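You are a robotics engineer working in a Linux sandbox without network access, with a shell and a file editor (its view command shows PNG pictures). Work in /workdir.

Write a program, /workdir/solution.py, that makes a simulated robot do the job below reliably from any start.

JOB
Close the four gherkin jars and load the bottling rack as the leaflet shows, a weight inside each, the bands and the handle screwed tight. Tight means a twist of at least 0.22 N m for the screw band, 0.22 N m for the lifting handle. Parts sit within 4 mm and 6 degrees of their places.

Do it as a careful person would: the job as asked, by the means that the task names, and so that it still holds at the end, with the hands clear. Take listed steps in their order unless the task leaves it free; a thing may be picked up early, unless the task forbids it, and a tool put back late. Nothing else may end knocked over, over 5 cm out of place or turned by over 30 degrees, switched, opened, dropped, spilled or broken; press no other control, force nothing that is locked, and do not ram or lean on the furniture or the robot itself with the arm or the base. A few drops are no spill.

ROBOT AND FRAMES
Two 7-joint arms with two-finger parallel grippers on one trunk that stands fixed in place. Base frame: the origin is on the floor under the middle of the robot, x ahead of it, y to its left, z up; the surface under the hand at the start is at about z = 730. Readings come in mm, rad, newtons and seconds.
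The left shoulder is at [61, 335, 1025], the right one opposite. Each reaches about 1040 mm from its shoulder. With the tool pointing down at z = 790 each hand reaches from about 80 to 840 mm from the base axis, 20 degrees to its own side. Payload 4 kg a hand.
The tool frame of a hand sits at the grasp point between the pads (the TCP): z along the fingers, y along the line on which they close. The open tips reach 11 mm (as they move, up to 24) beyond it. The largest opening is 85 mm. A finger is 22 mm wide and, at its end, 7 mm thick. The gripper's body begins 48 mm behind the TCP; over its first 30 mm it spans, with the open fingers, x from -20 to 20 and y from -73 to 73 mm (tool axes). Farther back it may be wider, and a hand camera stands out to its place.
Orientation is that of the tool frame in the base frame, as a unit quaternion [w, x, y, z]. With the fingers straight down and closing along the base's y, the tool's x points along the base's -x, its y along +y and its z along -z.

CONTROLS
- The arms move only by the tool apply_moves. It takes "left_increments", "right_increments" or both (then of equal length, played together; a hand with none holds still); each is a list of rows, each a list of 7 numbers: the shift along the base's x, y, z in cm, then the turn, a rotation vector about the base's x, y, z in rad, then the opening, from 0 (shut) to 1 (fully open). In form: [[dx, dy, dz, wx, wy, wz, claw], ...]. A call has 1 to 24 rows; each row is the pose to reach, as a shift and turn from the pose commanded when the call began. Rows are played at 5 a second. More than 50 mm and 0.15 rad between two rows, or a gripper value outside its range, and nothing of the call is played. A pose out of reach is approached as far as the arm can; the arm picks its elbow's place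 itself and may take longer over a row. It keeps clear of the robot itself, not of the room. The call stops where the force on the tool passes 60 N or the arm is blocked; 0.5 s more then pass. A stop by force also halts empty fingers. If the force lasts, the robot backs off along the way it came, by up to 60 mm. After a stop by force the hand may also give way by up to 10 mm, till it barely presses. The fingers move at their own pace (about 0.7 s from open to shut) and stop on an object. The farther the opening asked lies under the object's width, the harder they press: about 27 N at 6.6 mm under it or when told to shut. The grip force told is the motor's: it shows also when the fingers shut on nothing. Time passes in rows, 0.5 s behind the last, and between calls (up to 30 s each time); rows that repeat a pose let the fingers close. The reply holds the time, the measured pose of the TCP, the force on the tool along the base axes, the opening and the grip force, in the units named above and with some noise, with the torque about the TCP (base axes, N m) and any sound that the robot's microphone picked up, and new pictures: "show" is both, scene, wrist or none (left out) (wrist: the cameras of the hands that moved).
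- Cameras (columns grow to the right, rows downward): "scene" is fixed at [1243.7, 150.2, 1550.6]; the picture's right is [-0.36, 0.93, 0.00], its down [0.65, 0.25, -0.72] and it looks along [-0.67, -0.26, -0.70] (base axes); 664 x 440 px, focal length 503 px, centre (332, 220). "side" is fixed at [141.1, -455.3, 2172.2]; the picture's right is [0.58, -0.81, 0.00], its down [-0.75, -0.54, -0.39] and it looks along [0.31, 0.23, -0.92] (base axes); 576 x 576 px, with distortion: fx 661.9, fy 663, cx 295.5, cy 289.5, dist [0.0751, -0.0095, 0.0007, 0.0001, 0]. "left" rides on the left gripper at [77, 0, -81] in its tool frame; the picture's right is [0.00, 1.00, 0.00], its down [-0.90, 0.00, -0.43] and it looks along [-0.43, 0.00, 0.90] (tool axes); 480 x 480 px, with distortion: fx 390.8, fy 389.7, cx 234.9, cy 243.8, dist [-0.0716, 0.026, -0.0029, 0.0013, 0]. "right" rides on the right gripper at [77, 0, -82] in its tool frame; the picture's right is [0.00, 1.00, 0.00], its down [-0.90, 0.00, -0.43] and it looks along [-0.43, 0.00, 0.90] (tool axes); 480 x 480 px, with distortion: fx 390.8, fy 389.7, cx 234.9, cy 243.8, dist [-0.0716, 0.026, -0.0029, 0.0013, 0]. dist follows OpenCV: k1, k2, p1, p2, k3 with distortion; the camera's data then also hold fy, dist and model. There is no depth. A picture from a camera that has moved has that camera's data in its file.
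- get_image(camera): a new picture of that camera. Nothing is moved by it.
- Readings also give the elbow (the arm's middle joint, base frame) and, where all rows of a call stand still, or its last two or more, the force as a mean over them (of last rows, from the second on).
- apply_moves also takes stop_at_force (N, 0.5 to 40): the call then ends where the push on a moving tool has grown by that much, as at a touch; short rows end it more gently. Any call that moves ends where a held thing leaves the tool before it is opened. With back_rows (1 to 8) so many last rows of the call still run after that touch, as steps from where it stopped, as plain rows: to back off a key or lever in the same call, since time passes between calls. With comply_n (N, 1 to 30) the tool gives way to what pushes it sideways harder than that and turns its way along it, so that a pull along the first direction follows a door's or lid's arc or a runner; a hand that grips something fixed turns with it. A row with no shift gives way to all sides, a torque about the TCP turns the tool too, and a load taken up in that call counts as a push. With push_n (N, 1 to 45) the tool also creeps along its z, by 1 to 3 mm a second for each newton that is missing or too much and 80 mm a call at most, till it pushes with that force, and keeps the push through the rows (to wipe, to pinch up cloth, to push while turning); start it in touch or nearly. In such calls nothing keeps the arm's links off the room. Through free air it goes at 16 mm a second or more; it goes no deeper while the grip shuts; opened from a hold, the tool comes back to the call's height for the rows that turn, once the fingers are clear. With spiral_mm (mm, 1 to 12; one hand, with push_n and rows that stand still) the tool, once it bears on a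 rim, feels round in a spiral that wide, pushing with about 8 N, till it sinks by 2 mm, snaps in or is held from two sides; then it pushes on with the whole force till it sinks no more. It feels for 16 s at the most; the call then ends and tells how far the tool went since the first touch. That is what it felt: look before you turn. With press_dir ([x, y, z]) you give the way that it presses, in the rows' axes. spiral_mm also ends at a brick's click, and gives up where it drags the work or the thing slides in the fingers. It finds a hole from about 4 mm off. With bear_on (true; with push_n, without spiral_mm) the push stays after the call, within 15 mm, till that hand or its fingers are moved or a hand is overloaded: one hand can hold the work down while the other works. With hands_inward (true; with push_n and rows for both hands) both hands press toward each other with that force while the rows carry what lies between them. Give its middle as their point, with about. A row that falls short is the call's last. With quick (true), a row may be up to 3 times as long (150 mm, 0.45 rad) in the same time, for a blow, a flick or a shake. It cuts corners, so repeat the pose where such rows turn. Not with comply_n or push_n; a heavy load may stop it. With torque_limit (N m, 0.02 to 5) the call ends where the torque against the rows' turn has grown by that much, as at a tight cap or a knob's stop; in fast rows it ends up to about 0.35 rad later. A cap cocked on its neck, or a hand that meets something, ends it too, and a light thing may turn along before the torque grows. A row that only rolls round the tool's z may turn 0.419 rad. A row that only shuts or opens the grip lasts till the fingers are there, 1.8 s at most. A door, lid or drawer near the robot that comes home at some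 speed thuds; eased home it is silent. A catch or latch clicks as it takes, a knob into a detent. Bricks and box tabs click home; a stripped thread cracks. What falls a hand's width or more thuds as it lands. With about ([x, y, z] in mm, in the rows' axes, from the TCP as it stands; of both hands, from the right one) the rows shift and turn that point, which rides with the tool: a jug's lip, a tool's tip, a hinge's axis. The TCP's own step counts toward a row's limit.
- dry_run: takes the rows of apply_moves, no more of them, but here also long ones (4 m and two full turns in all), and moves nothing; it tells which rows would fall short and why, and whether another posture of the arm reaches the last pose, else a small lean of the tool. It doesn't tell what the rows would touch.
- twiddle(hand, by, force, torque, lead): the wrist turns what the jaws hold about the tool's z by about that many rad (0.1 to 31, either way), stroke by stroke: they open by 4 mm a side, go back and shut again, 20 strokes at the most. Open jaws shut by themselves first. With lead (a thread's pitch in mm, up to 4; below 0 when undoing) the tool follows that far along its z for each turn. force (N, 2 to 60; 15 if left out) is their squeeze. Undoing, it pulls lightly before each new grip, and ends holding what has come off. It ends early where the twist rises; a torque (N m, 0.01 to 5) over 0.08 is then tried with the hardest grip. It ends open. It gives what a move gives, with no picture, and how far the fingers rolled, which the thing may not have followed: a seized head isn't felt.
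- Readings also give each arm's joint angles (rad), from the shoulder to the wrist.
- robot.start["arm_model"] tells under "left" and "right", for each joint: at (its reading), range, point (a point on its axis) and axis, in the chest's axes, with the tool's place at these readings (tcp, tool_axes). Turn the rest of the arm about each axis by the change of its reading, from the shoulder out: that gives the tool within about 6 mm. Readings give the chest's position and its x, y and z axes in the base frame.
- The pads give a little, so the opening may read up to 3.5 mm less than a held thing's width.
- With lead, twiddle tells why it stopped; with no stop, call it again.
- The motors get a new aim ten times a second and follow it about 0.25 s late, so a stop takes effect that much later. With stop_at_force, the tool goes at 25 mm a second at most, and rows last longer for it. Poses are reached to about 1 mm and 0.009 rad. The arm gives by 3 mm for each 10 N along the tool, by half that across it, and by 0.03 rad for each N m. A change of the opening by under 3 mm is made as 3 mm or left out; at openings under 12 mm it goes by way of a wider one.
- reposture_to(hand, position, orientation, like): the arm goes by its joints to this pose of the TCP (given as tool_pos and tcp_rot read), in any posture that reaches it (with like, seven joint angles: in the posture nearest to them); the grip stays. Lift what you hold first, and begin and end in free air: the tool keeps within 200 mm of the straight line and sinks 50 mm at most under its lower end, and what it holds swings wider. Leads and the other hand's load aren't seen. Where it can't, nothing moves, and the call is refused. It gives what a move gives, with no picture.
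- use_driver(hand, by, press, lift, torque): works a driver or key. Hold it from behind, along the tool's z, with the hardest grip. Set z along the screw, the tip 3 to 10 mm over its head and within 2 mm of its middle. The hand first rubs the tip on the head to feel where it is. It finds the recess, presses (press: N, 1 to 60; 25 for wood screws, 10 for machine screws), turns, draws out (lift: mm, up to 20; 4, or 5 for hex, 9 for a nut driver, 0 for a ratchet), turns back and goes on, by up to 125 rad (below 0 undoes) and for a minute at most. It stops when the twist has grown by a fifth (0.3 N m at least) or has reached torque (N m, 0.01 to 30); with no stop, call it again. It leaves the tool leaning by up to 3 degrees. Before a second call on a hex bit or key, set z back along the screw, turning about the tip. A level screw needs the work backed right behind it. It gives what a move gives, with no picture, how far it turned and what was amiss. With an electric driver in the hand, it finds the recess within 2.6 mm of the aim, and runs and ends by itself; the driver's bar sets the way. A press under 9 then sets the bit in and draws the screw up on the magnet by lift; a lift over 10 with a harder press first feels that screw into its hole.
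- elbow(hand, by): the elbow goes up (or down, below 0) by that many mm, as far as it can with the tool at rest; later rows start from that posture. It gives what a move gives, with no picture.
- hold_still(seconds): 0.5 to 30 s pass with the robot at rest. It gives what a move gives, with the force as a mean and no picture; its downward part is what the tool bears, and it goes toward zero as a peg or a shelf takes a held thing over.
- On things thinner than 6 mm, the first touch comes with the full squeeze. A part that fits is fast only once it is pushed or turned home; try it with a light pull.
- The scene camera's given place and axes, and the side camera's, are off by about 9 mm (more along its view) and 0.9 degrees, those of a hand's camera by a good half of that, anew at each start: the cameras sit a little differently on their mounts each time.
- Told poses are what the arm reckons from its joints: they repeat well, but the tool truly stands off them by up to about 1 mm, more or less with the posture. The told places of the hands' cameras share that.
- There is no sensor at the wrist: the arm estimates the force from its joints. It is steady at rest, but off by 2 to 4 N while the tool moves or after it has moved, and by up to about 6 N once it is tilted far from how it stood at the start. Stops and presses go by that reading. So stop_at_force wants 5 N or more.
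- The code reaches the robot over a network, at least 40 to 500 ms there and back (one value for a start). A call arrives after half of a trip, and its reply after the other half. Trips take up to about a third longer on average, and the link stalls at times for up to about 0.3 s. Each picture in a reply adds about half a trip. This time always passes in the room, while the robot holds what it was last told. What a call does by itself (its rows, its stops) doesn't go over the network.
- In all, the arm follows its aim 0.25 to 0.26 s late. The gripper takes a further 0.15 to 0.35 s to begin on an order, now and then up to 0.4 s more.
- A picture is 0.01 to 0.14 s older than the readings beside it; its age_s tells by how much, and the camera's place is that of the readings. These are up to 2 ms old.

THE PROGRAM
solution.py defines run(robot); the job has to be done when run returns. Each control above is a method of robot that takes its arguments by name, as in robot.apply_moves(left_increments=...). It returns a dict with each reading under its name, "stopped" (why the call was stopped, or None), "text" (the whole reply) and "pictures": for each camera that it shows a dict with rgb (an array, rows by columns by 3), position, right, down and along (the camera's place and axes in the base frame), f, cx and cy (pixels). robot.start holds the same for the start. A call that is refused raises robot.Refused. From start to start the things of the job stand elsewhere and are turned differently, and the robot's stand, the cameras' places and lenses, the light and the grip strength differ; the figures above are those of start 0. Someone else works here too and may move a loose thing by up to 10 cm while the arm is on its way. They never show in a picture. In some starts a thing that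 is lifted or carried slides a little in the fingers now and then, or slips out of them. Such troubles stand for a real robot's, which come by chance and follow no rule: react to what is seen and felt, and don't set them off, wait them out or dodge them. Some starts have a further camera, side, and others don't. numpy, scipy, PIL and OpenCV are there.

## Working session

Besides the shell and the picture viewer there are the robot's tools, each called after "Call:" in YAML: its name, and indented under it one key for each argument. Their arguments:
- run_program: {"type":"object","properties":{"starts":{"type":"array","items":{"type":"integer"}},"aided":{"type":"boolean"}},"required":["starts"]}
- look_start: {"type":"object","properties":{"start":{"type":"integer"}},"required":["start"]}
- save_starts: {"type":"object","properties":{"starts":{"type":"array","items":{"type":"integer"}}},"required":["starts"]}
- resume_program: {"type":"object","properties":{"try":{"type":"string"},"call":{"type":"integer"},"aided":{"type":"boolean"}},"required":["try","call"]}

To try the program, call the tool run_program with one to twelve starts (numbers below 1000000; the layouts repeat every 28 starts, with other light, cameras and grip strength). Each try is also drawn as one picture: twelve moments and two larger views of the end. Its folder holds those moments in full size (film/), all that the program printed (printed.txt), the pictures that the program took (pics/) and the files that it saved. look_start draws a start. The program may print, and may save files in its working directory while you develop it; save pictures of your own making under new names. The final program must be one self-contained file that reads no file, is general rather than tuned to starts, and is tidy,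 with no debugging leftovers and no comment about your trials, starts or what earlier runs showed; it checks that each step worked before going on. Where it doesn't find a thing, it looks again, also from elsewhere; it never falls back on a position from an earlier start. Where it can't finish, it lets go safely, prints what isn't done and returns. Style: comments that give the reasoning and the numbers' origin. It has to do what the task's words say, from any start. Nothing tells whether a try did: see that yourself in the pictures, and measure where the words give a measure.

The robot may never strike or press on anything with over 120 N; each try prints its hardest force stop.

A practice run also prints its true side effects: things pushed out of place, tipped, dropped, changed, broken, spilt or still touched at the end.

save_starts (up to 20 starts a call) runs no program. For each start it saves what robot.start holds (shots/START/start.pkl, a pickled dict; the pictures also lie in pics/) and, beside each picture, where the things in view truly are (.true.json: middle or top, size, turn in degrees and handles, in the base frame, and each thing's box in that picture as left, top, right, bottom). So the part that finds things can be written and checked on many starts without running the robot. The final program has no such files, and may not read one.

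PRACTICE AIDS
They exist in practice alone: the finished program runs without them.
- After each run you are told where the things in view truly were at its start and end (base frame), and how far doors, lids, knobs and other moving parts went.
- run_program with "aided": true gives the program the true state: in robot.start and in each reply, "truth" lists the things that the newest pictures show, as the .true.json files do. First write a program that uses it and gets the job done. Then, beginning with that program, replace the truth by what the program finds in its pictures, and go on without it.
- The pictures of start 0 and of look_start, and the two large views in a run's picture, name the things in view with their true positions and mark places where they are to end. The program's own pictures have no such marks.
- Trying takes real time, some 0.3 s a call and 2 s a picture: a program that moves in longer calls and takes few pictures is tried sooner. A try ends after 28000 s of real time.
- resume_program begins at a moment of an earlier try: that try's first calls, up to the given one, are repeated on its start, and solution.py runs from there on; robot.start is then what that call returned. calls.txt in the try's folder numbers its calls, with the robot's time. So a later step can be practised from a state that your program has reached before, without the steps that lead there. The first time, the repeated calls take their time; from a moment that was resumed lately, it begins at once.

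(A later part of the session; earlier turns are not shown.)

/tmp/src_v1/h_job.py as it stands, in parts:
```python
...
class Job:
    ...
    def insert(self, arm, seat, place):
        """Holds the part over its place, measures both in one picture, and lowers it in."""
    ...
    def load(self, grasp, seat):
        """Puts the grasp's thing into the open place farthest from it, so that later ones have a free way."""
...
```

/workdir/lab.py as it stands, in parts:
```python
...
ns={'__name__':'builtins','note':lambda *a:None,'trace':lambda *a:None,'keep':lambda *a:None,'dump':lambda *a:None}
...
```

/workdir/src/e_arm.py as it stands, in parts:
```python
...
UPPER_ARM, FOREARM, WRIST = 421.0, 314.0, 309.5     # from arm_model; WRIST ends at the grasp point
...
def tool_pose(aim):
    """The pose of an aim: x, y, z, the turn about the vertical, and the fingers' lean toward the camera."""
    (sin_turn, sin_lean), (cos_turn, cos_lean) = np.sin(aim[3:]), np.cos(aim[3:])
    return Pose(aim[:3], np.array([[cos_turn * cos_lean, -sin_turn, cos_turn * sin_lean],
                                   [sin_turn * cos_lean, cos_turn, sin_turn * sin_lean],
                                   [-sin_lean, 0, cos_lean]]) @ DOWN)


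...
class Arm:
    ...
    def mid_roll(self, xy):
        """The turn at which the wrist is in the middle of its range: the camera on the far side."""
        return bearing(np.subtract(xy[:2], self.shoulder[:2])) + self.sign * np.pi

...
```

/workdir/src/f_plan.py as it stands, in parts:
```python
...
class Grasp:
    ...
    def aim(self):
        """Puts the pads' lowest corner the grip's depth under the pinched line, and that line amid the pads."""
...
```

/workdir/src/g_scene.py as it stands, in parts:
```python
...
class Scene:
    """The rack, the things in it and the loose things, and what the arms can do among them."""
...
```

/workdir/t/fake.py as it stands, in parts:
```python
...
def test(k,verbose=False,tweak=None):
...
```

```bash
cd /workdir && cat src/b_shapes.py src/c_view.py src/d_fit.py src/d_map.py
```

```text
# ---------------------------------------------------------------- geometry

def turn(axis, angle):
    """The matrix of a turn about the x (0), y (1) or z (2) axis."""
    return Rotation.from_rotvec(np.eye(3)[axis] * angle).as_matrix()


def wrap(angle, period=2 * np.pi):
    return (angle + period / 2) % period - period / 2


def unit(angle):
    return np.array([np.cos(angle), np.sin(angle)])


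def bearing(vector):
    return np.arctan2(vector[1], vector[0])


def apart(a, b):
    """The level distance between two points."""
    return float(np.hypot(a[0] - b[0], a[1] - b[1]))


class Pose:
    """A place p and the matrix R whose columns are the axes."""

    def __init__(self, p=(0, 0, 0), R=None):
        self.p = np.array(p, float)
        self.R = np.eye(3) if R is None else np.array(R, float)

    @staticmethod
    def level(xy, yaw=0.0, z=TABLE):
        return Pose([xy[0], xy[1], z], turn(2, yaw))

    def __call__(self, points):
        return np.asarray(points, float) @ self.R.T + self.p

    def __matmul__(self, other):
        return Pose(self(other.p), self.R @ other.R)

    def inverse(self):
        return Pose(-self.R.T @ self.p, self.R.T)

    def shifted(self, by):
        return Pose(self.p + by, self.R)

    @property
    def yaw(self):
        return bearing((self.R[1, 1], -self.R[0, 1]))

    @property
    def lean(self):
        return float(np.arccos(np.clip(self.R[2, 2], -1, 1)))


class Prism:
    """A rectangle with round corners (a circle at the extreme), drawn up along z.

    A prism of no height is a mere line on a surface and hides nothing.
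    """

    def __init__(self, half_x, half_y, corner, low, high, gap=2.5):
        points, normals = [], []
        for k, signs in enumerate(((1, 1), (-1, 1), (-1, -1), (1, -1))):
            centre = np.multiply(signs, (half_x - corner, half_y - corner))
            count = max(4, int(np.ceil(corner * np.pi / 2 / gap))) if corner else 0
            for i in range(count):
                normals.append(unit((k + (i + 0.5) / count) * np.pi / 2))
                points.append(centre + corner * normals[-1])
            out, along = unit((k + 1) * np.pi / 2), unit((k + 2) * np.pi / 2)
            length = 2 * ((half_x, half_y)[k % 2] - corner)
            count = int(np.ceil(length / gap))
            for i in range(count):
                normals.append(out)
                points.append(centre + corner * out + along * length * (i + 0.5) / count)
        self.points, self.normals = np.array(points), np.array(normals)
        self.low, self.high, self.gap = low, high, gap
        _, first = np.unique(self.normals.round(4) + 0.0, axis=0, return_index=True)
        self.faces = np.vstack([np.c_[self.normals[first], np.zeros(len(first))], [[0, 0, 1], [0, 0, -1]]])
        self.offsets = np.r_[(self.normals * self.points).sum(1)[first], high, -low]

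    def rim(self, z):
        return np.c_[self.points, np.full(len(self.points), float(z))]

    def edges(self, eye):
        """Points on the edges that face the eye, and the edges' directions there."""
        facing = ((eye[:2] - self.points) * self.normals).sum(1) > 0
        along = np.c_[-self.normals[:, 1], self.normals[:, 0], np.zeros(len(facing))]
        if self.low == self.high:
            return self.rim(self.high), along
        top, foot = facing | (eye[2] > self.high), facing | (eye[2] < self.low)
        points, ways = [self.rim(self.high)[top], self.rim(self.low)[foot]], [along[top], along[foot]]
        heights = np.arange(self.low + self.gap / 2, self.high, self.gap)
        for i in np.flatnonzero(facing != np.roll(facing, 1)):
            points.append(np.c_[np.tile((self.points[i] + self.points[i - 1]) / 2, (len(heights), 1)), heights])
            ways.append(np.tile([0.0, 0.0, 1.0], (len(heights), 1)))
        return np.vstack(points), np.vstack(ways)

    def hides(self, points, eye, grow):
        """Whether the line from each point to the eye passes through the prism."""
        if self.low == self.high:
            return np.zeros(len(points), bool)
        room = self.offsets + grow - points @ self.faces.T
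        rate = (eye - points) @ self.faces.T
        share = room / np.where(np.abs(rate) < 1e-9, 1e-9, rate)
        enter = np.where(rate <= -1e-9, share, 0).max(1)
        leave = np.where(rate > -1e-9, share, 1).min(1)
        return enter < leave


def block(half_x, half_y, corner, low, high, at=(0, 0)):
    """A shape is a list of prisms, each with its pose. This one has a single prism."""
    return [(Prism(half_x, half_y, corner, low, high), Pose([*at, 0]))]


def disc(radius, low, high):
    return block(radius, radius, radius, low, high)


def placed(shape, pose):
    return [(prism, pose @ own) for prism, own in shape]


def hidden(points, eye, shape, grow=-0.3):
    """Which points lie behind the shape. It is shrunk a little, so as not to hide its own edges."""
    mask = np.zeros(len(points), bool)
    for prism, pose in shape:
        back = pose.inverse()
        mask |= prism.hides(back(points), back(eye), grow)
    return mask


# ---------------------------------------------------------------- pictures

def tip_reach(opening):
    """How far the fingertips stand beyond the grasp point: they swing on links 57.5 mm long."""
    return np.sqrt(57.5 ** 2 - (opening / 2 - 5.5) ** 2) - 33


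def finger_boxes(opening):
    """One finger as boxes in the tool's frame (tip, pad, knuckle, links), each as its x, y and z spans."""
    face, tip = opening / 2, tip_reach(opening)
    return [((-11, 11), (face, face + 7), (tip - 6, tip)),
            ((-11, 11), (face, face + 13), (tip - 38, tip - 6)),
            ((-14, 14), (face + 4, face + 24), (tip - 45, tip - 28)),
            ((-19, 19), (face + 4, face + 33), (-46, tip - 40))]


def sample(image, pixels):
    """The image's values at a 2-d array of pixels; zero outside it."""
    return cv2.remap(image, np.asarray(pixels, np.float32), None, cv2.INTER_LINEAR)


class View:
    """A hand camera's picture with its geometry.

    `mount` corrects the camera's told pose: a shift along its axes in mm, then a
    rotation vector in 1/200 rad (about a mm at the working distance).
    """

    def __init__(self, picture, tool, opening, mount):
        self.rgb = np.asarray(picture["rgb"], np.float32)
        self.tool, self.opening = tool, opening
        axes = np.array([picture["right"], picture["down"], picture["along"]], float).T
        self.told = Pose(picture["position"], Rotation.from_matrix(axes).as_matrix())
        self.focal = np.array([picture["f"], picture.get("fy", picture["f"])], float)
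        self.centre = np.array([picture["cx"], picture["cy"]], float)
        self.distortion = np.array(picture.get("dist", [0] * 5), float)
        logs = np.log(cv2.GaussianBlur(self.rgb, (0, 0), 1.5) + 4)
        red, green, blue = logs.transpose(2, 0, 1)
        self.tone = np.dstack([blue - red, green - (red + blue) / 2, logs.mean(2)])
        # Products of the slopes of log colour give an edge's strength across any direction.
        logs = np.log(cv2.GaussianBlur(self.rgb, (0, 0), 0.9) + 0.6 * np.median(self.rgb) + 1)
        across, down = cv2.Sobel(logs, -1, 1, 0) / 8, cv2.Sobel(logs, -1, 0, 1) / 8
        self.slopes = np.dstack([(across * across).sum(2), 2 * (across * down).sum(2), (down * down).sum(2)])
        self.remount(mount)
        self.mask_fingers()
        self.colours = {}

    def mask_fingers(self):
        """Marks as open the pixels that the hand's own fingers don't cover."""
        self.open = np.pad(np.ones(np.subtract(self.rgb.shape[:2], 6), np.float32), 3)
        for side, box in itertools.product((-1, 1), finger_boxes(self.opening)):
            self.cover(self.tool(np.array(list(itertools.product(*box))) * (1, side, 1)))

    def cover(self, points):
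        """Leaves out the pixels in and just around the outline of these points."""
        outline = cv2.convexHull(self.project(points).round().astype(np.int32))
        cv2.fillConvexPoly(self.open, outline, 0)
        cv2.polylines(self.open, [outline], True, 0, 7)

    def sort_colours(self, cast):
        """Sorts the pixels by how they differ from the table, whose blueness and greenness are `cast`.

        The table is a greyish blue: plain grey is about 0.25 less blue, in log colour.
        """
        blueness, greenness = (self.tone[..., :2] - cast).transpose(2, 0, 1)
        table = (blueness > -0.11) & (np.abs(greenness) < 0.035) & (self.open > 0)
        light = self.tone[..., 2] - np.median(self.tone[..., 2][table] if table.any() else self.tone[..., 2])
        table &= np.abs(light - 0.05) < 0.65
        table = cv2.medianBlur(table.astype(np.uint8), 5) > 0
        gold = blueness < -0.52
        other = ~table & ~gold
        glare = self.rgb.min(2) > 215
        masks = {"table": table, "any": ~table, "gold": gold | glare, "pale": other & (light > 0.3),
                 "green": other & (greenness > 0.05) & (light < 0.45),
                 "grey": other & (greenness < 0.065), "dark": other & (greenness < 0.065) & (light < 0.1)}
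        self.colours = {name: mask * self.open for name, mask in masks.items()}

    def remount(self, mount):
        self.pose = self.told @ Pose(mount[:3], Rotation.from_rotvec(mount[3:] / 200).as_matrix())
        self.eye = self.pose.p

    def project(self, points):
        local = (np.asarray(points, float) - self.eye) @ self.pose.R
        # The clip keeps points far outside the picture from folding back into it.
        flat = np.clip(local[..., :2] / np.maximum(local[..., 2:], 1e-3), -1.3, 1.3)
        x, y = flat[..., 0], flat[..., 1]
        k1, k2, p1, p2, k3 = self.distortion
        r = x * x + y * y
        gain = 1 + r * (k1 + r * (k2 + r * k3))
        bent = np.stack([x * gain + 2 * p1 * x * y + p2 * (r + 2 * x * x),
                         y * gain + p1 * (r + 2 * y * y) + 2 * p2 * x * y], -1)
        return bent * self.focal + self.centre

    def hit(self, pixels, z):
        """Where the rays through the pixels meet the level plane at z."""
        flat = (np.asarray(pixels, float).reshape(-1, 1, 2) - self.centre) / self.focal
        flat = cv2.undistortPoints(flat, np.eye(3), self.distortion).reshape(-1, 2)
        rays = np.c_[flat, np.ones(len(flat))] @ self.pose.R.T
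        return self.eye + rays * (z - self.eye[2]) / rays[:, 2:]

    def edge_strength(self, pixels, normals):
        """From 0 to 1, for rows of pixels and each row's direction; a slope of 6 % a pixel counts half."""
        weights = np.c_[normals[:, 0] ** 2, normals[:, 0] * normals[:, 1], normals[:, 1] ** 2]
        slope = np.sqrt(np.maximum((sample(self.slopes, pixels) * weights[:, None]).sum(2), 0))
        return slope / (slope + 0.06)


def table_cast(views):
    """The table's blueness and greenness in this camera: it fills most of the area in front of the robot."""
    grid = np.dstack([*np.mgrid[450:750:8, -500:500:8], np.full((38, 125), TABLE)])
    tones = [sample(view.tone, view.project(grid))[sample(view.open, view.project(grid)) == 1] for view in views]
    return np.median(np.vstack(tones), 0)[:2]


# ---------------------------------------------------------------- fitting shapes to pictures

def visible_edges(shape, view, blockers):
    """The shape's edge points that the picture shows, and the directions across the edges there."""
    points, ways = [], []
    for prism, pose in shape:
        own_points, own_ways = prism.edges(pose.inverse()(view.eye))
        points.append(pose(own_points))
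        ways.append(own_ways @ pose.R.T)
    points, ways = np.vstack(points), np.vstack(ways)
    shown = sample(view.open, view.project(points)[None])[0] == 1
    shown[shown] = ~hidden(points[shown], view.eye, [*shape, *blockers])
    points, ways = points[shown], ways[shown]
    along = view.project(points + ways) - view.project(points)
    return points, along[:, ::-1] * (1, -1) / (np.linalg.norm(along, axis=1, keepdims=True) + 1e-9)


def motion(frame, change):
    """A shift along the frame's axes (mm) with a turn about them (degrees)."""
    return frame @ Pose(change[:3], Rotation.from_rotvec(np.radians(change[3:])).as_matrix()) @ frame.inverse()


def best_change(shape, views, frame, trials, blockers, grain):
    """The one of the trial motions that brings most of the shape's edges onto edges in the pictures.

    Each edge point gets a profile of edge strength across it, in steps of half a
    pixel; a small motion only shifts the point along its profile. The profiles are
    widened to the trials' spacing, `grain`. Also returns the mean edge strength.
    """
    totals, count = np.zeros(len(trials)), 0
    for view in views:
        points, across = visible_edges(shape, view, blockers)
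        if len(points) == 0:
            continue
        pixels = view.project(points)
        rates = np.stack([((view.project(motion(frame, way)(points)) - pixels) * across).sum(1)
                          for way in np.eye(6)])
        shifts = np.rint(2 * trials @ rates).astype(int)
        span = np.abs(shifts).max() + 1
        profiles = view.edge_strength(pixels[:, None] + across[:, None] * np.arange(-span, span + 1)[:, None] / 2, across)
        profiles = ndimage.maximum_filter1d(profiles, 1 + 2 * int(np.abs(grain @ np.abs(rates)).mean() / 2))
        totals += profiles[np.arange(len(points)), shifts + span].sum(1)
        count += len(points)
    # A few edge points alone prove nothing, so the mean is taken over 20 at least.
    return trials[np.argmax(totals)], totals.max() / max(count, 20)


def fit(shape, views, frame, reach, blockers=()):
    """The motion that lays the shape on the pictures' edges, and how well it then fits (0 to 1).

    `reach` limits the search: three shifts and three turns in the frame's axes.
    """
    reach, total = np.array(reach, float), Pose()
    side = {1: 21, 2: 21, 3: 13}.get(np.count_nonzero(reach), 7)
    while True:
        trials = np.array(list(itertools.product(*(np.linspace(-r, r, side) if r else [0] for r in reach))))
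        grain = reach * 2 / (side - 1)
        change, strength = best_change(placed(shape, total), views, total @ frame, trials, blockers, grain)
        total = motion(total @ frame, change) @ total
        if grain.max() < 0.2:
            return total, strength
        reach = np.minimum(1.5 * grain, reach / 2)


def settle(thing, views, shift, swing, blockers=()):
    """Fits a thing that stands level, within that many mm and degrees. Returns how well it fits."""
    change, strength = fit(thing.shape, views, Pose(thing.pose.p),
                           (shift, shift, 0, 0, 0, swing if thing.kind.period else 0), blockers)
    thing.pose = change @ thing.pose
    return strength


# ---------------------------------------------------------------- finding things

CELL = 2.0
CORNER = np.array([200.0, -820.0])      # the map covers all that either arm can reach, and a margin
CELLS = np.dstack(np.mgrid[:460, :820]) * CELL + CORNER


def ring_mean(image, inner, outer):
    """The mean over a ring around each cell."""
    steps = np.arange(-int(outer / CELL), int(outer / CELL) + 1) * CELL
    radii = np.hypot(*np.meshgrid(steps, steps))
    kernel = ((inner <= radii) & (radii <= outer)).astype(np.float32)
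    return cv2.filter2D(image, -1, kernel / kernel.sum(), borderType=cv2.BORDER_CONSTANT)


def covered(thing, margin):
    """The cells under a thing or within the margin of it."""
    return np.any([np.hypot(CELLS[..., 0] - x, CELLS[..., 1] - y) < radius + margin for x, y, radius, _ in thing.bulk], 0)


class Survey:
    """Several pictures laid onto one map of the table."""

    def __init__(self, views):
        self.views = views
        self.bare, self.seen = (np.max(layer, 0) for layer in self.lay("table", 0))

    def lay(self, colour, height):
        """For each picture, where it shows the colour at that height, and where it shows anything."""
        grid = np.dstack([CELLS, np.full(CELLS.shape[:2], TABLE + height)]).astype(np.float32)
        pixels = [view.project(grid) for view in self.views]
        return ([sample(view.colours[colour], at) for view, at in zip(self.views, pixels)],
                [sample(view.open, at) for view, at in zip(self.views, pixels)])

    def likeness(self, kind):
        """High where the pictures agree on the kind's colour, with the table all around it."""
        inner, outer, height = kind.patch
        coloured, seen = (np.sum(layer, 0) for layer in self.lay(kind.colour, height))
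        inside = ring_mean(coloured, inner, outer) / (ring_mean(seen, inner, outer) + 0.1)
        around = kind.radius + 2, kind.radius + 8
        return inside * ring_mean(self.bare, *around) / np.maximum(ring_mean(self.seen, *around), 0.85)

    def examine(self, kind, xy, others):
        """Fits a thing of that kind near xy in the nearest pictures, trying every way it may be turned."""
        middle = np.r_[xy, TABLE + kind.patch[2]]
        views = [view for view in self.views if sample(view.open, view.project([[middle]]))[0, 0] == 1]
        views = sorted(views, key=lambda view: np.linalg.norm(view.eye - middle))[:3]
        blockers = shape_of(other for other in others if apart(other.pose.p, xy) < 200)
        # A fit can turn the outermost edge by about 14 mm, so the trials begin twice that far apart.
        swing = 14 / kind.radius
        trials = [Thing(kind, Pose.level(xy, yaw)) for yaw in np.arange(0, kind.period + 1e-6, 2 * swing)]
        strengths = [settle(thing, views, 14, np.degrees(swing), blockers) for thing in trials]
        return trials[np.argmax(strengths)], max(strengths)

    def candidates(self, kind, count, others):
        """The likeliest places of the kind apart from the others, each with its score."""
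        likeness = self.likeness(kind)
        for other in others:
            likeness[covered(other, 8)] = 0
        for _ in range(count):
            cell = np.unravel_index(np.argmax(likeness), likeness.shape)
            if likeness[cell] < 0.3:
                return
            thing, strength = self.examine(kind, CELLS[cell], others)
            yield likeness[cell] * strength, thing
            likeness[np.linalg.norm(CELLS - CELLS[cell], axis=2) < 1.6 * kind.radius] = 0

    def find(self, kinds, count, others):
        """Up to that many things of these kinds, the surest first."""
        found = [entry for kind in kinds for entry in self.candidates(kind, count + 4, others)]
        found.sort(key=lambda entry: -entry[0])
        note("find", kinds[0].name, [round(float(score), 2) for score, _ in found])
        # Colour times edges comes to 0.4 or more for a true part, and to about 0.2 for its likes.
        return [thing for score, thing in found[:count] if score > 0.3]

    def ground(self, things):
        """Each cell's distance from where the table's free top ends, and the walls as thin cylinders.

        Whatever is neither table nor a part counts as a wall (the leaflet's easel is one),
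        except for the floor between the robot and the table.
        """
        labels, _ = ndimage.label(ndimage.binary_opening(self.bare > 0.5, iterations=2))
        top = labels == 1 + np.argmax(np.bincount(labels.ravel())[1:])
        # The near edge is straight, so a wide median rids it of notches and of bluish patches on the floor.
        beside = top.any(0)
        edge = np.zeros(len(beside))
        edge[beside] = ndimage.median_filter(top.argmax(0)[beside], 301)
        inward = (np.arange(len(top))[:, None] - edge) * CELL
        for thing in things:
            top |= covered(thing, 2)
        free = ~ndimage.binary_opening(~top, iterations=9, border_value=1) & (inward > 0) & beside
        faces = CELLS[~free & ((inward > 30) | ~beside) & ndimage.binary_dilation(free)]
        faces = np.unique(np.round(faces / 8) * 8, axis=0)
        return ndimage.distance_transform_edt(free) * CELL, np.c_[faces, np.tile([0, np.inf], (len(faces), 1))]
```

```bash
cd /workdir && cat t/fake.py t/routes.py t/rep.py t/slips.py t/tr.py t/sub.py t/crop.py; cat lab.py; cat build.py; ls runs
```

```text
from lab import *
import time,traceback
class Fake:
    class Refused(Exception): pass
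    def __init__(s,k):
        s.start=pickle.load(open(f'/workdir/shots/{k}/start.pkl','rb')); s.st=dict(s.start); s.st['pictures']={}; s.rows=0; s.calls=0; s.w=0
    def elbow(s,**k): return dict(s.st)
    def apply_moves(s,show=None,**kw):
        side='left' if 'left_increments' in kw else 'right'; rows=np.array(kw[side+'_increments']); s.rows+=len(rows); s.calls+=1
        d=np.diff(np.vstack([np.zeros(7),rows]),axis=0)
        assert len(rows)<=24 and np.linalg.norm(d[:,:3],axis=1).max()<=5.0,rows
        Rs=Rotation.from_rotvec(np.vstack([np.zeros(3),rows[:,3:6]])); assert (Rs[1:]*Rs[:-1].inv()).magnitude().max()<=0.15,rows
        r=rows[-1]; w,x,y,z=s.st[side+'_tcp_rot']
        q=(Rotation.from_rotvec(r[3:6])*Rotation.from_quat([x,y,z,w])).as_quat()
        s.st[side+'_tcp_rot']=[q[3],*q[:3]]; s.st[side+'_tool_pos']=np.array(s.st[side+'_tool_pos'])+10*r[:3]
        s.st[side+'_grip_width']=r[6]*85 or s.w
        return dict(s.st,stopped=None,text='')
ns['settle']=lambda *a,**k:1; ns['fit']=lambda *a,**k:(Pose(),1)
Arm.view=lambda s:None
def test(k,verbose=False,tweak=None):
    rb=Fake(k%28); job=Job(rb); log=[]
    d=pickle.load(open(f'/workdir/scenes/{k}.pkl','rb')); sc=job.scene
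    def survey():
        if sc.rack is None:
            for a in job.arms: job.hand_over_to(a); job.park(a)
            mk=lambda e:Thing(ns[e[0]],Pose(e[1],e[2]))
            sc.rack=mk(d['assembly'][0]); sc.loose=[mk(e) for e in d['loose']]; sc.room=d['room'].astype(float); sc.walls=d['walls']
            if tweak: tweak(sc)
        job.stale=False
    job.survey=survey; job.screw=lambda *a:None
    take=job.take
    def mytake(g):
        rb.w=g.grip.width; log.append(f"{g.thing.kind.name[0] if g.thing.kind is not RACK else 'RACK'}{g.arm.side[0].upper()}{np.degrees(g.lean):.0f}"); take(g)
    job.take=mytake
    sd=job.set_down
    def mysd(*a): log[-1]+='*'; sd(*a)
    job.set_down=mysd
    ns['note']=(lambda *a:print(*a)) if verbose else (lambda *a:None)
    t0=time.time(); p0=d['assembly'][0][1]
    try: job.work(); left=sc.open_seats()
    except Exception: traceback.print_exc(); left='err'
    print(k,'LEFT' if left else 'ok',f'{time.time()-t0:.0f}s rows',rb.rows,'calls',rb.calls,p0[:2].round(),sc.rack.pose.p[:2].round(),' '.join(l for l in log if '*' in l or 'RACK' in l),flush=True)
    return job
if __name__=='__main__':
    for k in sys.argv[1:]: test(int(k))
import sys; sys.path.insert(0,'t')
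from fake import *
old=Scene.route; ims=[]
for k in map(int,sys.argv[1:]):
    paths=[]
    def r(s,arm,start,end,points,load,floor):
        p=old(s,arm,start,end,points,load,floor)
        if arm.load is not None and p is not None: paths.append([(tool_pose(a)@arm.held).p for a in p])
        return p
    Scene.route=r; job=test(k)
    im=drawscene(pickle.load(open(f'scenes/{k}.pkl','rb')),.7)
    for P in paths:
        for a,b in zip(P,P[1:]):
            h=np.clip((max(a[2],b[2])-745)/100,0,1); cv2.line(im,*[(int((820-q[1])*.7),int((1120-q[0])*.7)) for q in (a,b)],(int(255*(1-h)),60,int(255*h)),1)
    ims.append(im[80:620,150:1050])
grid.grid(ims,'/tmp/g.png',2,.8)
"""rep.py run... : short report"""
import sys,glob,re,numpy as np
for pat in sys.argv[1:]:
  for d in sorted(glob.glob(f'/workdir/runs/{pat}*'),key=lambda d:int(d.split('start')[1])):
    L=[l.rstrip() for l in open(d+'/notes.txt')]; W=[l.split() for l in L]
    mn={}
    for w in W:
        k=w[2]
        if k=='look': mn.setdefault('look',[]).append(float(w[5]))
        if k in('load','placed','down'): mn.setdefault(k,[]).append(float(w[4]))
        if k=='rack': mn.setdefault(k,[]).append(float(w[3]))
    print('==',d.split('/')[-1],{k:min(v) for k,v in mn.items()},'leans',sorted({int(w[w.index('lean')+1]) for w in W if w[2]=='look'}))
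    for l,w in zip(L,W):
        k=w[2]; show=k in('HITCH','not','slip')
        if k=='insert': show=abs(float(w[-1]))>2
        if k=='load':
            v=[np.array(x.split(),float) for x in re.findall(r'\[(.*?)\]',l)]; show=np.abs(v[0]).max()>1.8 or float(w[w.index('slid')+1])>float(w[4])+.04
        if k in('look','down'): v=[np.array(x.split(),float) for x in re.findall(r'\[(.*?)\]',l)]; show=np.abs(v[-1]).max()>4
        if k=='rack': show=np.abs(np.array(re.findall(r'\[(.*?)\]',l)[0].split(),float)).max()>3.5
        if show: print('  ',re.sub(r' +',' ',l)[:150])
import sys,glob,re
for pat in sys.argv[1:]:
  for d in sorted(glob.glob(f'/workdir/runs/{pat}*')):
    T=open(d+'/trace.txt').read().splitlines()
    for i,l in enumerate(T):
        if 'left the tool' in l:
            print(d.split('/')[-1])
            for m in T[i-1:i+1]:
                m=re.sub(r' q \[.*?\] elbow \[.*?\]| rot [\d.]+| T [-\d.]+|; the commanded.*?\[|\(\w+ hand\): the held thing left the tool','',m); print('   ',m.replace(' []','')[:230])
import sys,re
run,a,b=sys.argv[1],int(sys.argv[2]),int(sys.argv[3])
for l in open(f'/workdir/runs/{run}/trace.txt'):
    if a<=int(l.split()[0])<=b:
        l=l.rstrip()
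        if len(sys.argv)<5: l=re.sub(r' q \[.*?\] elbow \[.*?\]','',l)
        print(l.replace(' []','').replace('stopped in row','row').replace('stop_at_force','saf')[:int(sys.argv[4]) if len(sys.argv)>4 else 220])
def sub(f,a,b):
    f='/workdir/src/'+f if '/' not in f else f
    s=open(f).read(); assert s.count(a)==1,(f,a,s.count(a)); open(f,'w').write(s.replace(a,b))
from lab import *
def crop(run,n,name,k=1.5,half=185,fitit=True):
    v=getview(run,n); st=v.d['state']
    if v.d['held']: sh=heldshape(v)[1]; c=v.tool(v.d['held'][1])
    else:
        t=min([t for t in map(mkthing,st['loose']+st['assembly']) if t.kind.name==name],key=lambda t:apart(t.pose.p,v.tool.p))
        if fitit: settle(t,[v],9,15)
        sh=t.shape; c=t.pose.p
    im=overlay(v,[(sh,(0,0,255),[])],k); p=(v.project(c+[0,0,15])*k).astype(int); im=np.pad(im,((600,600),(600,600),(0,0)))[p[1]+600-half:p[1]+600+half,p[0]+600-half:p[0]+600+half].copy(); cv2.putText(im,str(n),(5,20),0,.7,(0,0,255),2); return im
if __name__=='__main__':
    name=sys.argv[1]; k=float(sys.argv[2]); ims=[]
    for a in sys.argv[3:]:
        run,ns_=a.split(':'); ims+=[crop(run,int(n),name,k) for n in ns_.split(',')]
    grid.grid(ims,'/tmp/g.png',4)
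"""dev helper: loads src/*.py into one namespace"""
import glob,pickle,json,os,sys,time
import numpy as np, cv2
ns={'__name__':'builtins','note':lambda *a:None,'trace':lambda *a:None,'keep':lambda *a:None,'dump':lambda *a:None}
for f in sorted(glob.glob('/workdir/src/[a-y]_*.py')): exec(compile(open(f).read(),f,'exec'),ns)
globals().update({k:v for k,v in ns.items() if not k.startswith('__')})
import grid
def truth(s):
    th={}
    for f in glob.glob(f'/workdir/shots/{s%28}/pics/*.true.json'):
        for t in json.load(open(f))['things']: th[(t['name'],tuple(t['centre']))]=t
    return list(th.values())
SS=[1,2,3,7,12,14,17,23,25,6,9,13]
def survey_views(s,side,mount=None):
    d=pickle.load(open(f'/workdir/runs/013_start{s}/survey.pkl','rb'))
    return [View(p,Pose(a,R),w,np.zeros(6) if mount is None else mount) for p,a,R,w in d[side]]
mounts=pickle.load(open('/workdir/mounts.pkl','rb'))
def allviews(s):
    vs=[]
    for side in ('left','right'):
        m,c=mounts[(s,side)]
        v=survey_views(s,side,m)
        for x in v: x.sort_colours(c)
        vs+=v
    return vs
NAMES={'rack':'bottling rack','jar':'square gherkin jar','weight':'pickle weight','lid':'glass lid','band':'screw band','ring':'hold-down ring'}
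def gray(a): return cv2.cvtColor((np.clip(a,0,1)*255).astype(np.uint8)[::-1,::-1].copy(),cv2.COLOR_GRAY2BGR)
def drawscene(d,k=0.5):
    im=gray(np.minimum(d['room'].astype(float),40)/80+0.2); im=cv2.resize(im,None,fx=2*k,fy=2*k)
    P=lambda x,y:(int((820-y)*k),int((1120-x)*k))
    for w in d['walls']: cv2.circle(im,P(*w[:2]),1,(0,0,255),-1)
    col=dict(RACK=(255,255,255),JAR=(0,200,0),WEIGHT=(180,220,255),LID=(255,255,0),BAND=(0,200,255),RING=(255,0,255),LYING_HANDLE=(0,0,0),HANDLE=(0,0,0))
    for n,p,R in d['assembly']+d['loose']:
        for b in Thing(ns[n],Pose(p,R)).bulk: cv2.circle(im,P(*b[:2]),int(b[2]*k),col[n],1)
    return im
def loadviews(run):
    out={}; f=open(f'/workdir/runs/{run}/views.pkl','rb')
    while True:
        try: d=pickle.load(f)
        except EOFError: return out
        out[d['n']]=d
def mkthing(e): return Thing(ns[e[0]],Pose(e[1],e[2]))
def getview(run,n,V=None):
    d=(V or loadviews(run))[n]
    fs=sorted(glob.glob(f"/workdir/runs/{run}/pics/*_{d['side']}.json"))
    fs=[f for f in fs if -5<int(os.path.basename(f).split("_")[0])-n<120 and np.allclose(json.load(open(f)).get('position',[0,0,0]),d['pic']['position'],atol=.06)]
    f=min(fs,key=lambda f:abs(int(os.path.basename(f).split('_')[0])-n))
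    v=View(dict(d['pic'],rgb=cv2.imread(f[:-4]+'png')[...,::-1]),Pose(d['p'],d['R']),d['width'],d['mount'])
    if d['cast'] is not None: v.sort_colours(d['cast'])
    v.d=d; return v
def overlay(v,shapes,k=1.5,blockers=(),crop=None):
    im=cv2.resize(np.clip(v.rgb[...,::-1]*(110/np.median(v.rgb))**.6,0,255).astype(np.uint8),None,fx=k,fy=k,interpolation=cv2.INTER_CUBIC)
    for sh,col,bl in shapes:
        for p in v.project(visible_edges(sh,v,bl)[0]): cv2.circle(im,tuple(np.round((p+.5)*k-.5).astype(int).tolist()),1,col,-1)
    return im
def heldshape(v):
    h=v.d['held']; k=[x for x in (RACK,JAR,WEIGHT,LID,BAND,RING,HANDLE) if x.name==h[0]][0]
    return k,placed(k.shape,v.tool@Pose(h[1],h[2]))
def show(run,ns_,k=1.0,cols=3):
    V=loadviews(run); ims=[]
    for n in ns_:
        v=getview(run,n,V); st=v.d['state']; sh=[]
        held=heldshape(v)[1] if v.d['held'] else []
        if st:
            sh.append((shape_of(map(mkthing,st['assembly'])),(0,255,0),held))
            if not held: sh.append((shape_of(map(mkthing,st['loose'])),(255,0,255),[]))
        if held: sh.append((held,(0,0,255),[]))
        im=overlay(v,sh,k); cv2.putText(im,str(n),(5,20),0,.7,(0,0,255),2); ims.append(im)
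    grid.grid(ims,'/tmp/g.png',cols)
"""build.py [final] -> solution.py"""
import glob,re,sys
final=len(sys.argv)>1
s=''.join(open(f).read() for f in sorted(glob.glob('/workdir/src/[a-y]_*.py')))
if final: s=re.sub(r'^ +(note|trace|keep|dump)\(.*\n','',s,flags=re.M)
else: s+=open('/workdir/src/z_dev.py').read()
compile(s,'solution.py','exec'); open('/workdir/solution.py','w').write(s); print(len(s.splitlines()),'lines')
003_start4
004_start0
005_start0
006_start0
007_start0
008_start0
009_start0
010_start1
010_start29
010_start32
010_start4
011_start0
012_start0
013_start1
013_start12
013_start13
013_start14
013_start17
013_start2
013_start23
013_start25
013_start3
013_start6
013_start7
013_start9
014_start0
014_start1
015_start0
015_start1
015_start14
016_start1
017_start17
017_start2
017_start25
017_start29
017_start35
017_start42
```

```bash
cd /workdir && python3 t/rep.py 017; python3 t/slips.py 017
```

```text
== 017_start2 {'look': 0.6, 'down': 0.64, 'rack': 0.59, 'load': 0.42, 'placed': 0.43} leans [0, 12, 35, 50]
   66 228 load jar 0.43 [ 2.7 -2.97 0. ] -0.0 slid 0.41 [ 2.5 -0. -1.2] 4.4
   67 232 insert jar (47, 47) try 0 proud 4.1
   69 237 insert jar (47, 47) try 1 proud 3.9
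   71 242 insert jar (47, 47) try 2 proud 4.1
   72 244 HITCH the jar doesn't go in
   155 498 HITCH the lid slipped out of the fingers
   200 644 load lid 0.51 [ 4.3 1.53 -0. ] -0.0 slid 0.55 [-5.1 0. 6.1] 2.0
   201 647 insert lid (47, -47) try 0 proud 3.3
   202 648 load lid 0.54 [ 0.46 -1.12 0. ] -0.0 slid 0.7 [-3.9 0. 3.6] 0.0
   271 821 not tight [ 0. -0. 0.06 0.1 0.22 0.24 0.24 0.2 0.1 -0. ]
   329 969 insert band (-47, -47) try 0 proud 3.2
   331 974 insert band (-47, -47) try 1 proud 3.2
   333 979 insert band (-47, -47) try 2 proud 3.2
   334 980 HITCH the band doesn't go in
== 017_start17 {'look': 0.59, 'down': 0.53, 'rack': 0.63, 'load': 0.53, 'placed': 0.46} leans [0, 12, 24]
   40 144 HITCH the fingers met something on the way to the handle
   72 255 rack 0.7 [ 5.39 -2.52] -2.92
   118 393 down jar 0.53 [9.9 0.3] -16.9
   129 429 HITCH the weight slipped out of the fingers
   182 634 HITCH no weight is found
   213 748 HITCH no weight is found
   244 876 HITCH no weight is found
   275 998 HITCH no weight is found
   306 1126 HITCH no weight is found
== 017_start25 {'look': 0.59, 'down': 0.36, 'rack': 0.28, 'load': 0.39, 'placed': 0.61} leans [0, 12, 24]
   50 184 HITCH the jar slipped out of the fingers
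   92 361 HITCH the hand didn't arrive
   96 372 down jar 0.39 [-11.2 0.1] 12.8
   131 530 HITCH the hand didn't arrive
   186 746 HITCH the hand didn't arrive
   190 757 down jar 0.36 [-11.1 4.7] 12.0
   190 757 HITCH the jar didn't stay where it was set down
   225 913 HITCH the hand didn't arrive
   278 1122 load jar 0.39 [-3.38 0.21 0. ] 0.0 slid 0.48 [1.7 0. 3.5] 3.9
   278 1122 rack 0.28 [4.65 5.72] 3.94
   278 1122 HITCH the rack isn't where it was
   317 1288 HITCH the hand didn't arrive
   356 1453 HITCH the hand didn't arrive
   360 1464 down jar 0.38 [-8.1 6.6] 13.6
   395 1619 HITCH the hand didn't arrive
   416 1684 HITCH the rack isn't seen
== 017_start29 {'look': 0.6, 'down': 0.55, 'rack': 0.57, 'load': 0.43, 'placed': 0.44} leans [0, 12, 24, 35, 50]
   183 536 load band 0.74 [-0.28 0.6 0. ] -0.0 slid 0.79 [ 0.8 -0. -1.3] 0.7
   317 879 down handle 0.71 [ 0.7 -4.2] 0.5
== 017_start35 {'look': 0.62, 'down': 0.62, 'rack': 0.59, 'load': 0.51, 'placed': 0.43} leans [0, 12, 24]
   34 118 HITCH the fingers didn't get hold of the weight
   108 342 HITCH the jar slipped out of the fingers
   171 535 HITCH the lid slipped out of the fingers
   206 671 HITCH the lid slipped out of the fingers
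   242 817 HITCH the lid slipped out of the fingers
   287 975 HITCH no lid is found
   318 1082 HITCH no lid is found
   349 1202 HITCH no lid is found
   380 1321 HITCH no lid is found
   411 1441 HITCH no lid is found
== 017_start42 {'look': 0.57, 'down': 0.55, 'rack': 0.46, 'load': 0.37, 'placed': 0.54} leans [0, 12, 24, 45]
   70 204 rack 0.63 [ 7.59 -2.22] -3.54
   82 247 load jar 0.37 [-3.08 1.17 0. ] 0.0 slid 0.38 [-1.9 -0. 4.9] 3.6
   83 250 HITCH the jar slipped out of the fingers
   101 320 HITCH the hand didn't arrive
   145 463 insert jar (-47, -47) try 0 proud 39.6
   147 466 insert jar (-47, -47) try 1 proud 39.8
   148 467 load jar 0.41 [ 2.54 0.62 -0. ] 0.0 slid 0.48 [-3.9 0. 3. ] 6.7
   149 468 insert jar (-47, -47) try 2 proud 38.3
   150 470 HITCH the jar doesn't go in
   151 472 HITCH the jar slipped out of the fingers
   184 601 HITCH the hand didn't arrive
   227 765 HITCH the hand didn't arrive
   286 968 HITCH no jar is found
   317 1073 HITCH no jar is found
   348 1194 HITCH no jar is found
   379 1315 HITCH no jar is found
   410 1435 HITCH no jar is found
017_start17
    128 424.5 left 2 aim [531.57, 377.9, 768.98, 3.14, 0.0] err [-0.2, -0.2, -0.5] w 13.6 F [0.3, -0.4, 1.1]  
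    129 429.0 left 22 aim [579.83, -64.7, 879.5, 3.84, 0.0] err [-4.1, 5.9, 3.5] w 0.0 F [0.7, -0.2, 0.5]  STOP stopped in row 19 ]
017_start2
    154 496.0 left 2 aim [565.34, 180.65, 756.61, 2.93, 0.0] err [0.6, 0.1, 0.2] w 46.4 F [0.2, 0.6, 2.0]  
    155 497.6 left 20 aim [511.6, -53.3, 867.8, 3.33, 0.0] err [-33.5, 201.1, -94.6] w 25.3 F [0.6, -0.4, -0.5]  STOP stopped in row 5 ]
017_start35
    107 339.8 left 2 aim [840.61, 270.06, 821.22, 3.12, 0.42] err [0.2, -0.6, 0.1] w 45.3 F [-0.3, 0.2, 1.0]  
    108 341.8 left 8 aim [714.31, 279.52, 836.3, 3.12, 0.42] err [3.7, -0.1, 1.1] w 26.4 F [-0.2, 0.0, -1.0]  STOP stopped in row 7 ]
017_start35
    170 529.6 left 2 aim [425.22, 478.13, 756.61, 3.56, 0.0] err [-0.2, -0.1, -0.0] w 46.5 F [-1.1, 0.9, -0.7]  
    171 535.4 left 24 aim [610.9, 6.59, 879.71, 3.47, 0.0] err [0.2, -0.4, -0.0] w 33.9 F [-0.8, 1.7, -1.1]  STOP stopped in row 24 ]
017_start35
    205 668.3 right 2 aim [387.25, -219.14, 756.61, -3.14, 0.0] err [0.5, -0.3, -0.1] w 45.9 F [0.7, -0.2, -1.7]  
    206 671.1 right 24 aim [589.66, 73.52, 867.5, -4.43, 0.0] err [-247.6, -50.5, -88.2] w 28.8 F [0.8, -0.3, -2.2]  STOP stopped in row 11 'heard: crash']
017_start35
    241 814.8 left 24 aim [604.9, -18.91, 867.5, 3.46, 0.0] err [-0.3, 0.1, -0.3] w 45.9 F [-0.9, 1.4, -0.5]  
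    242 817.1 left 7 aim [603.43, -20.62, 843.5, 3.46, 0.0] err [1.0, 0.1, 13.8] w 0.0 F [-1.5, 0.5, -0.4] {'stop_at_force': 8.0} STOP stopped in row 5 ]
```

```bash
cd /workdir && time python3 t/fake.py 1 2 3 7 12 14 17 23 25 6 9 13
```

```text
1 ok 2s rows 1695 calls 213 [800. -82.] [570.   0.] jR0* hR0* jL0* RACKR24 RACKR12 RACKR12 RACKR0 jL24* wL35* hR50*
2 ok 1s rows 1591 calls 197 [660.  -1.] [560. -10.] bR0* RACKR12 RACKR0 wL35* lL35* bR24* hR0* hR50*
3 ok 2s rows 1691 calls 211 [ 670. -115.] [550. -30.] lR0* lR0* jL0* RACKR0 RACKR0 jR24* jL35* wL12* hR0* hR50*
7 ok 2s rows 1539 calls 196 [772.  89.] [550.  20.] jL0* wL0* RACKL12 RACKL12 RACKL0 jL24* lL12* hR50*
12 ok 1s rows 1572 calls 196 [ 661. -102.] [530. -50.] bR0* RACKR0 RACKR0 jL24* wR24* lR12* lL12* hR50*
14 ok 2s rows 1621 calls 208 [ 704. -103.] [580.   0.] lL0* lL0* lL0* RACKR0 RACKR0 RACKR0 jL24* jL45* bR12* hR50*
17 ok 2s rows 1721 calls 214 [819.  33.] [600.   0.] wL0* wR0* hR0* bL0* RACKL24 RACKL12 RACKL12 jL12* lL12* hL50*
Setback: there is no free way for the hand
Setback: there is no free way for the hand
23 ok 2s rows 1675 calls 221 [714.  -8.] [570.   0.] wR0* wR0* lL0* RACKL12 RACKL0 jL12* jL12* lL12* bL35* hR0* hR50*
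Setback: there is no free way for the hand
Setback: there is no free way for the hand
Setback: there is no free way for the hand
Setback: there is no free way for the hand
Setback: there is no free way for the hand
25 LEFT 2s rows 1339 calls 177 [ 596. -165.] [ 490. -100.] wR0* RACKR0 RACKR0 jL12* jL12* jR24* bR45*
6 ok 1s rows 1473 calls 178 [630.   1.] [570.   0.] RACKR0 jL12* wL12* wL12* bL24* hR50*
9 ok 2s rows 1547 calls 197 [612. -13.] [570.   0.] jR0* jL0* RACKL0 jL12* jR24* lL12* hR0* hR50*
13 ok 2s rows 1612 calls 192 [ 553. -123.] [520. -60.] lL0* RACKL0 jL35* wL24* wL24* hR0* hR50*
real	0m19.732s
user	0m19.803s
sys	0m0.044s
```

```bash
cd /workdir && cat > t/dbg.py <<'E'
import sys; sys.path.insert(0,'t')
from fake import *
old=Scene.route
lp=ns['lay_path']
def r(s,arm,start,end,points,load,floor):
    p=old(s,arm,start,end,points,load,floor)
    if p is None and sys._getframe(1).f_code.co_name=='travel':
        print('FAIL',arm.side,np.round(start,2),np.round(end,2),load and load.kind.name,'mid',arm.mid_roll(start).round(2),arm.mid_roll(end).round(2))
        rr=Arm.reaches
        def rc(a,aim,slack=0):
            ok=rr(a,aim,slack)
            if not ok: 
                w=tool_pose(aim)([0,0,-WRIST])-a.shoulder
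                print('   unreach',np.round(aim,2),round(np.linalg.norm(w)),round(aim[3]-a.mid_roll(aim),2))
            return ok
        Arm.reaches=rc; old(s,arm,start,end,points,load,floor); Arm.reaches=rr
    return p
Scene.route=r
for k in map(int,sys.argv[1:]): test(k)
E
python3 t/dbg.py 23 25 | head -60
```

```text
FAIL right [ 6.6227e+02 -2.1295e+02  8.2600e+02 -4.5400e+00 -7.0000e-01] [ 660.   -200.    830.02   -1.4     0.  ] None mid -2.94 -2.92
   unreach [ 6.6177e+02 -2.1014e+02  8.5366e+02 -3.8600e+00 -5.5000e-01] 728 -0.92
   unreach [ 6.6177e+02 -2.1014e+02  8.5366e+02 -3.8600e+00 -5.5000e-01] 728 -0.92
   unreach [ 6.6177e+02 -2.1014e+02  8.5366e+02 -3.8600e+00 -5.5000e-01] 728 -0.92
   unreach [ 6.6177e+02 -2.1014e+02  8.5366e+02 -3.8600e+00 -5.5000e-01] 728 -0.92
   unreach [ 6.6177e+02 -2.1014e+02  8.5366e+02 -3.8600e+00 -5.5000e-01] 728 -0.92
   unreach [ 6.6177e+02 -2.1014e+02  8.5366e+02 -3.8600e+00 -5.5000e-01] 728 -0.92
Setback: there is no free way for the hand
FAIL right [ 6.6227e+02 -2.1295e+02  9.5000e+02 -4.5400e+00 -7.0000e-01] [ 660.   -200.    830.02   -1.4     0.  ] None mid -2.94 -2.92
   unreach [ 6.6177e+02 -2.1014e+02  8.5366e+02 -3.8600e+00 -5.5000e-01] 728 -0.92
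   unreach [ 6.6177e+02 -2.1014e+02  8.5366e+02 -3.8600e+00 -5.5000e-01] 728 -0.92
   unreach [ 6.6177e+02 -2.1014e+02  8.5366e+02 -3.8600e+00 -5.5000e-01] 728 -0.92
   unreach [ 6.6177e+02 -2.1014e+02  8.5366e+02 -3.8600e+00 -5.5000e-01] 728 -0.92
   unreach [ 6.6177e+02 -2.1014e+02  8.5366e+02 -3.8600e+00 -5.5000e-01] 728 -0.92
   unreach [ 6.6177e+02 -2.1014e+02  8.5366e+02 -3.8600e+00 -5.5000e-01] 728 -0.92
Setback: there is no free way for the hand
23 ok 2s rows 1675 calls 221 [714.  -8.] [570.   0.] wR0* wR0* lL0* RACKL12 RACKL0 jL12* jL12* lL12* bL35* hR0* hR50*
FAIL right [ 5.9568e+02 -6.3521e+02  8.1200e+02 -3.9800e+00  7.9000e-01] [ 600.   -640.    817.12   -1.68    0.  ] None mid -3.65 -3.66
Setback: there is no free way for the hand
FAIL right [ 5.9568e+02 -6.3521e+02  9.5000e+02 -3.9800e+00  7.9000e-01] [ 600.   -640.    817.12   -1.68    0.  ] None mid -3.65 -3.66
Setback: there is no free way for the hand
FAIL right [ 5.9568e+02 -6.3521e+02  9.5000e+02 -3.9800e+00  7.9000e-01] [ 600.   -640.    817.12   -1.68    0.  ] None mid -3.65 -3.66
Setback: there is no free way for the hand
FAIL right [ 5.9568e+02 -6.3521e+02  9.5000e+02 -3.9800e+00  7.9000e-01] [ 600.   -640.    817.12   -1.68    0.  ] None mid -3.65 -3.66
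Setback: there is no free way for the hand
FAIL right [ 5.9568e+02 -6.3521e+02  9.5000e+02 -3.9800e+00  7.9000e-01] [ 600.   -640.    817.12   -1.68    0.  ] None mid -3.65 -3.66
Setback: there is no free way for the hand
25 LEFT 2s rows 1339 calls 177 [ 596. -165.] [ 490. -100.] wR0* RACKR0 RACKR0 jL12* jL12* jR24* bR45*
```

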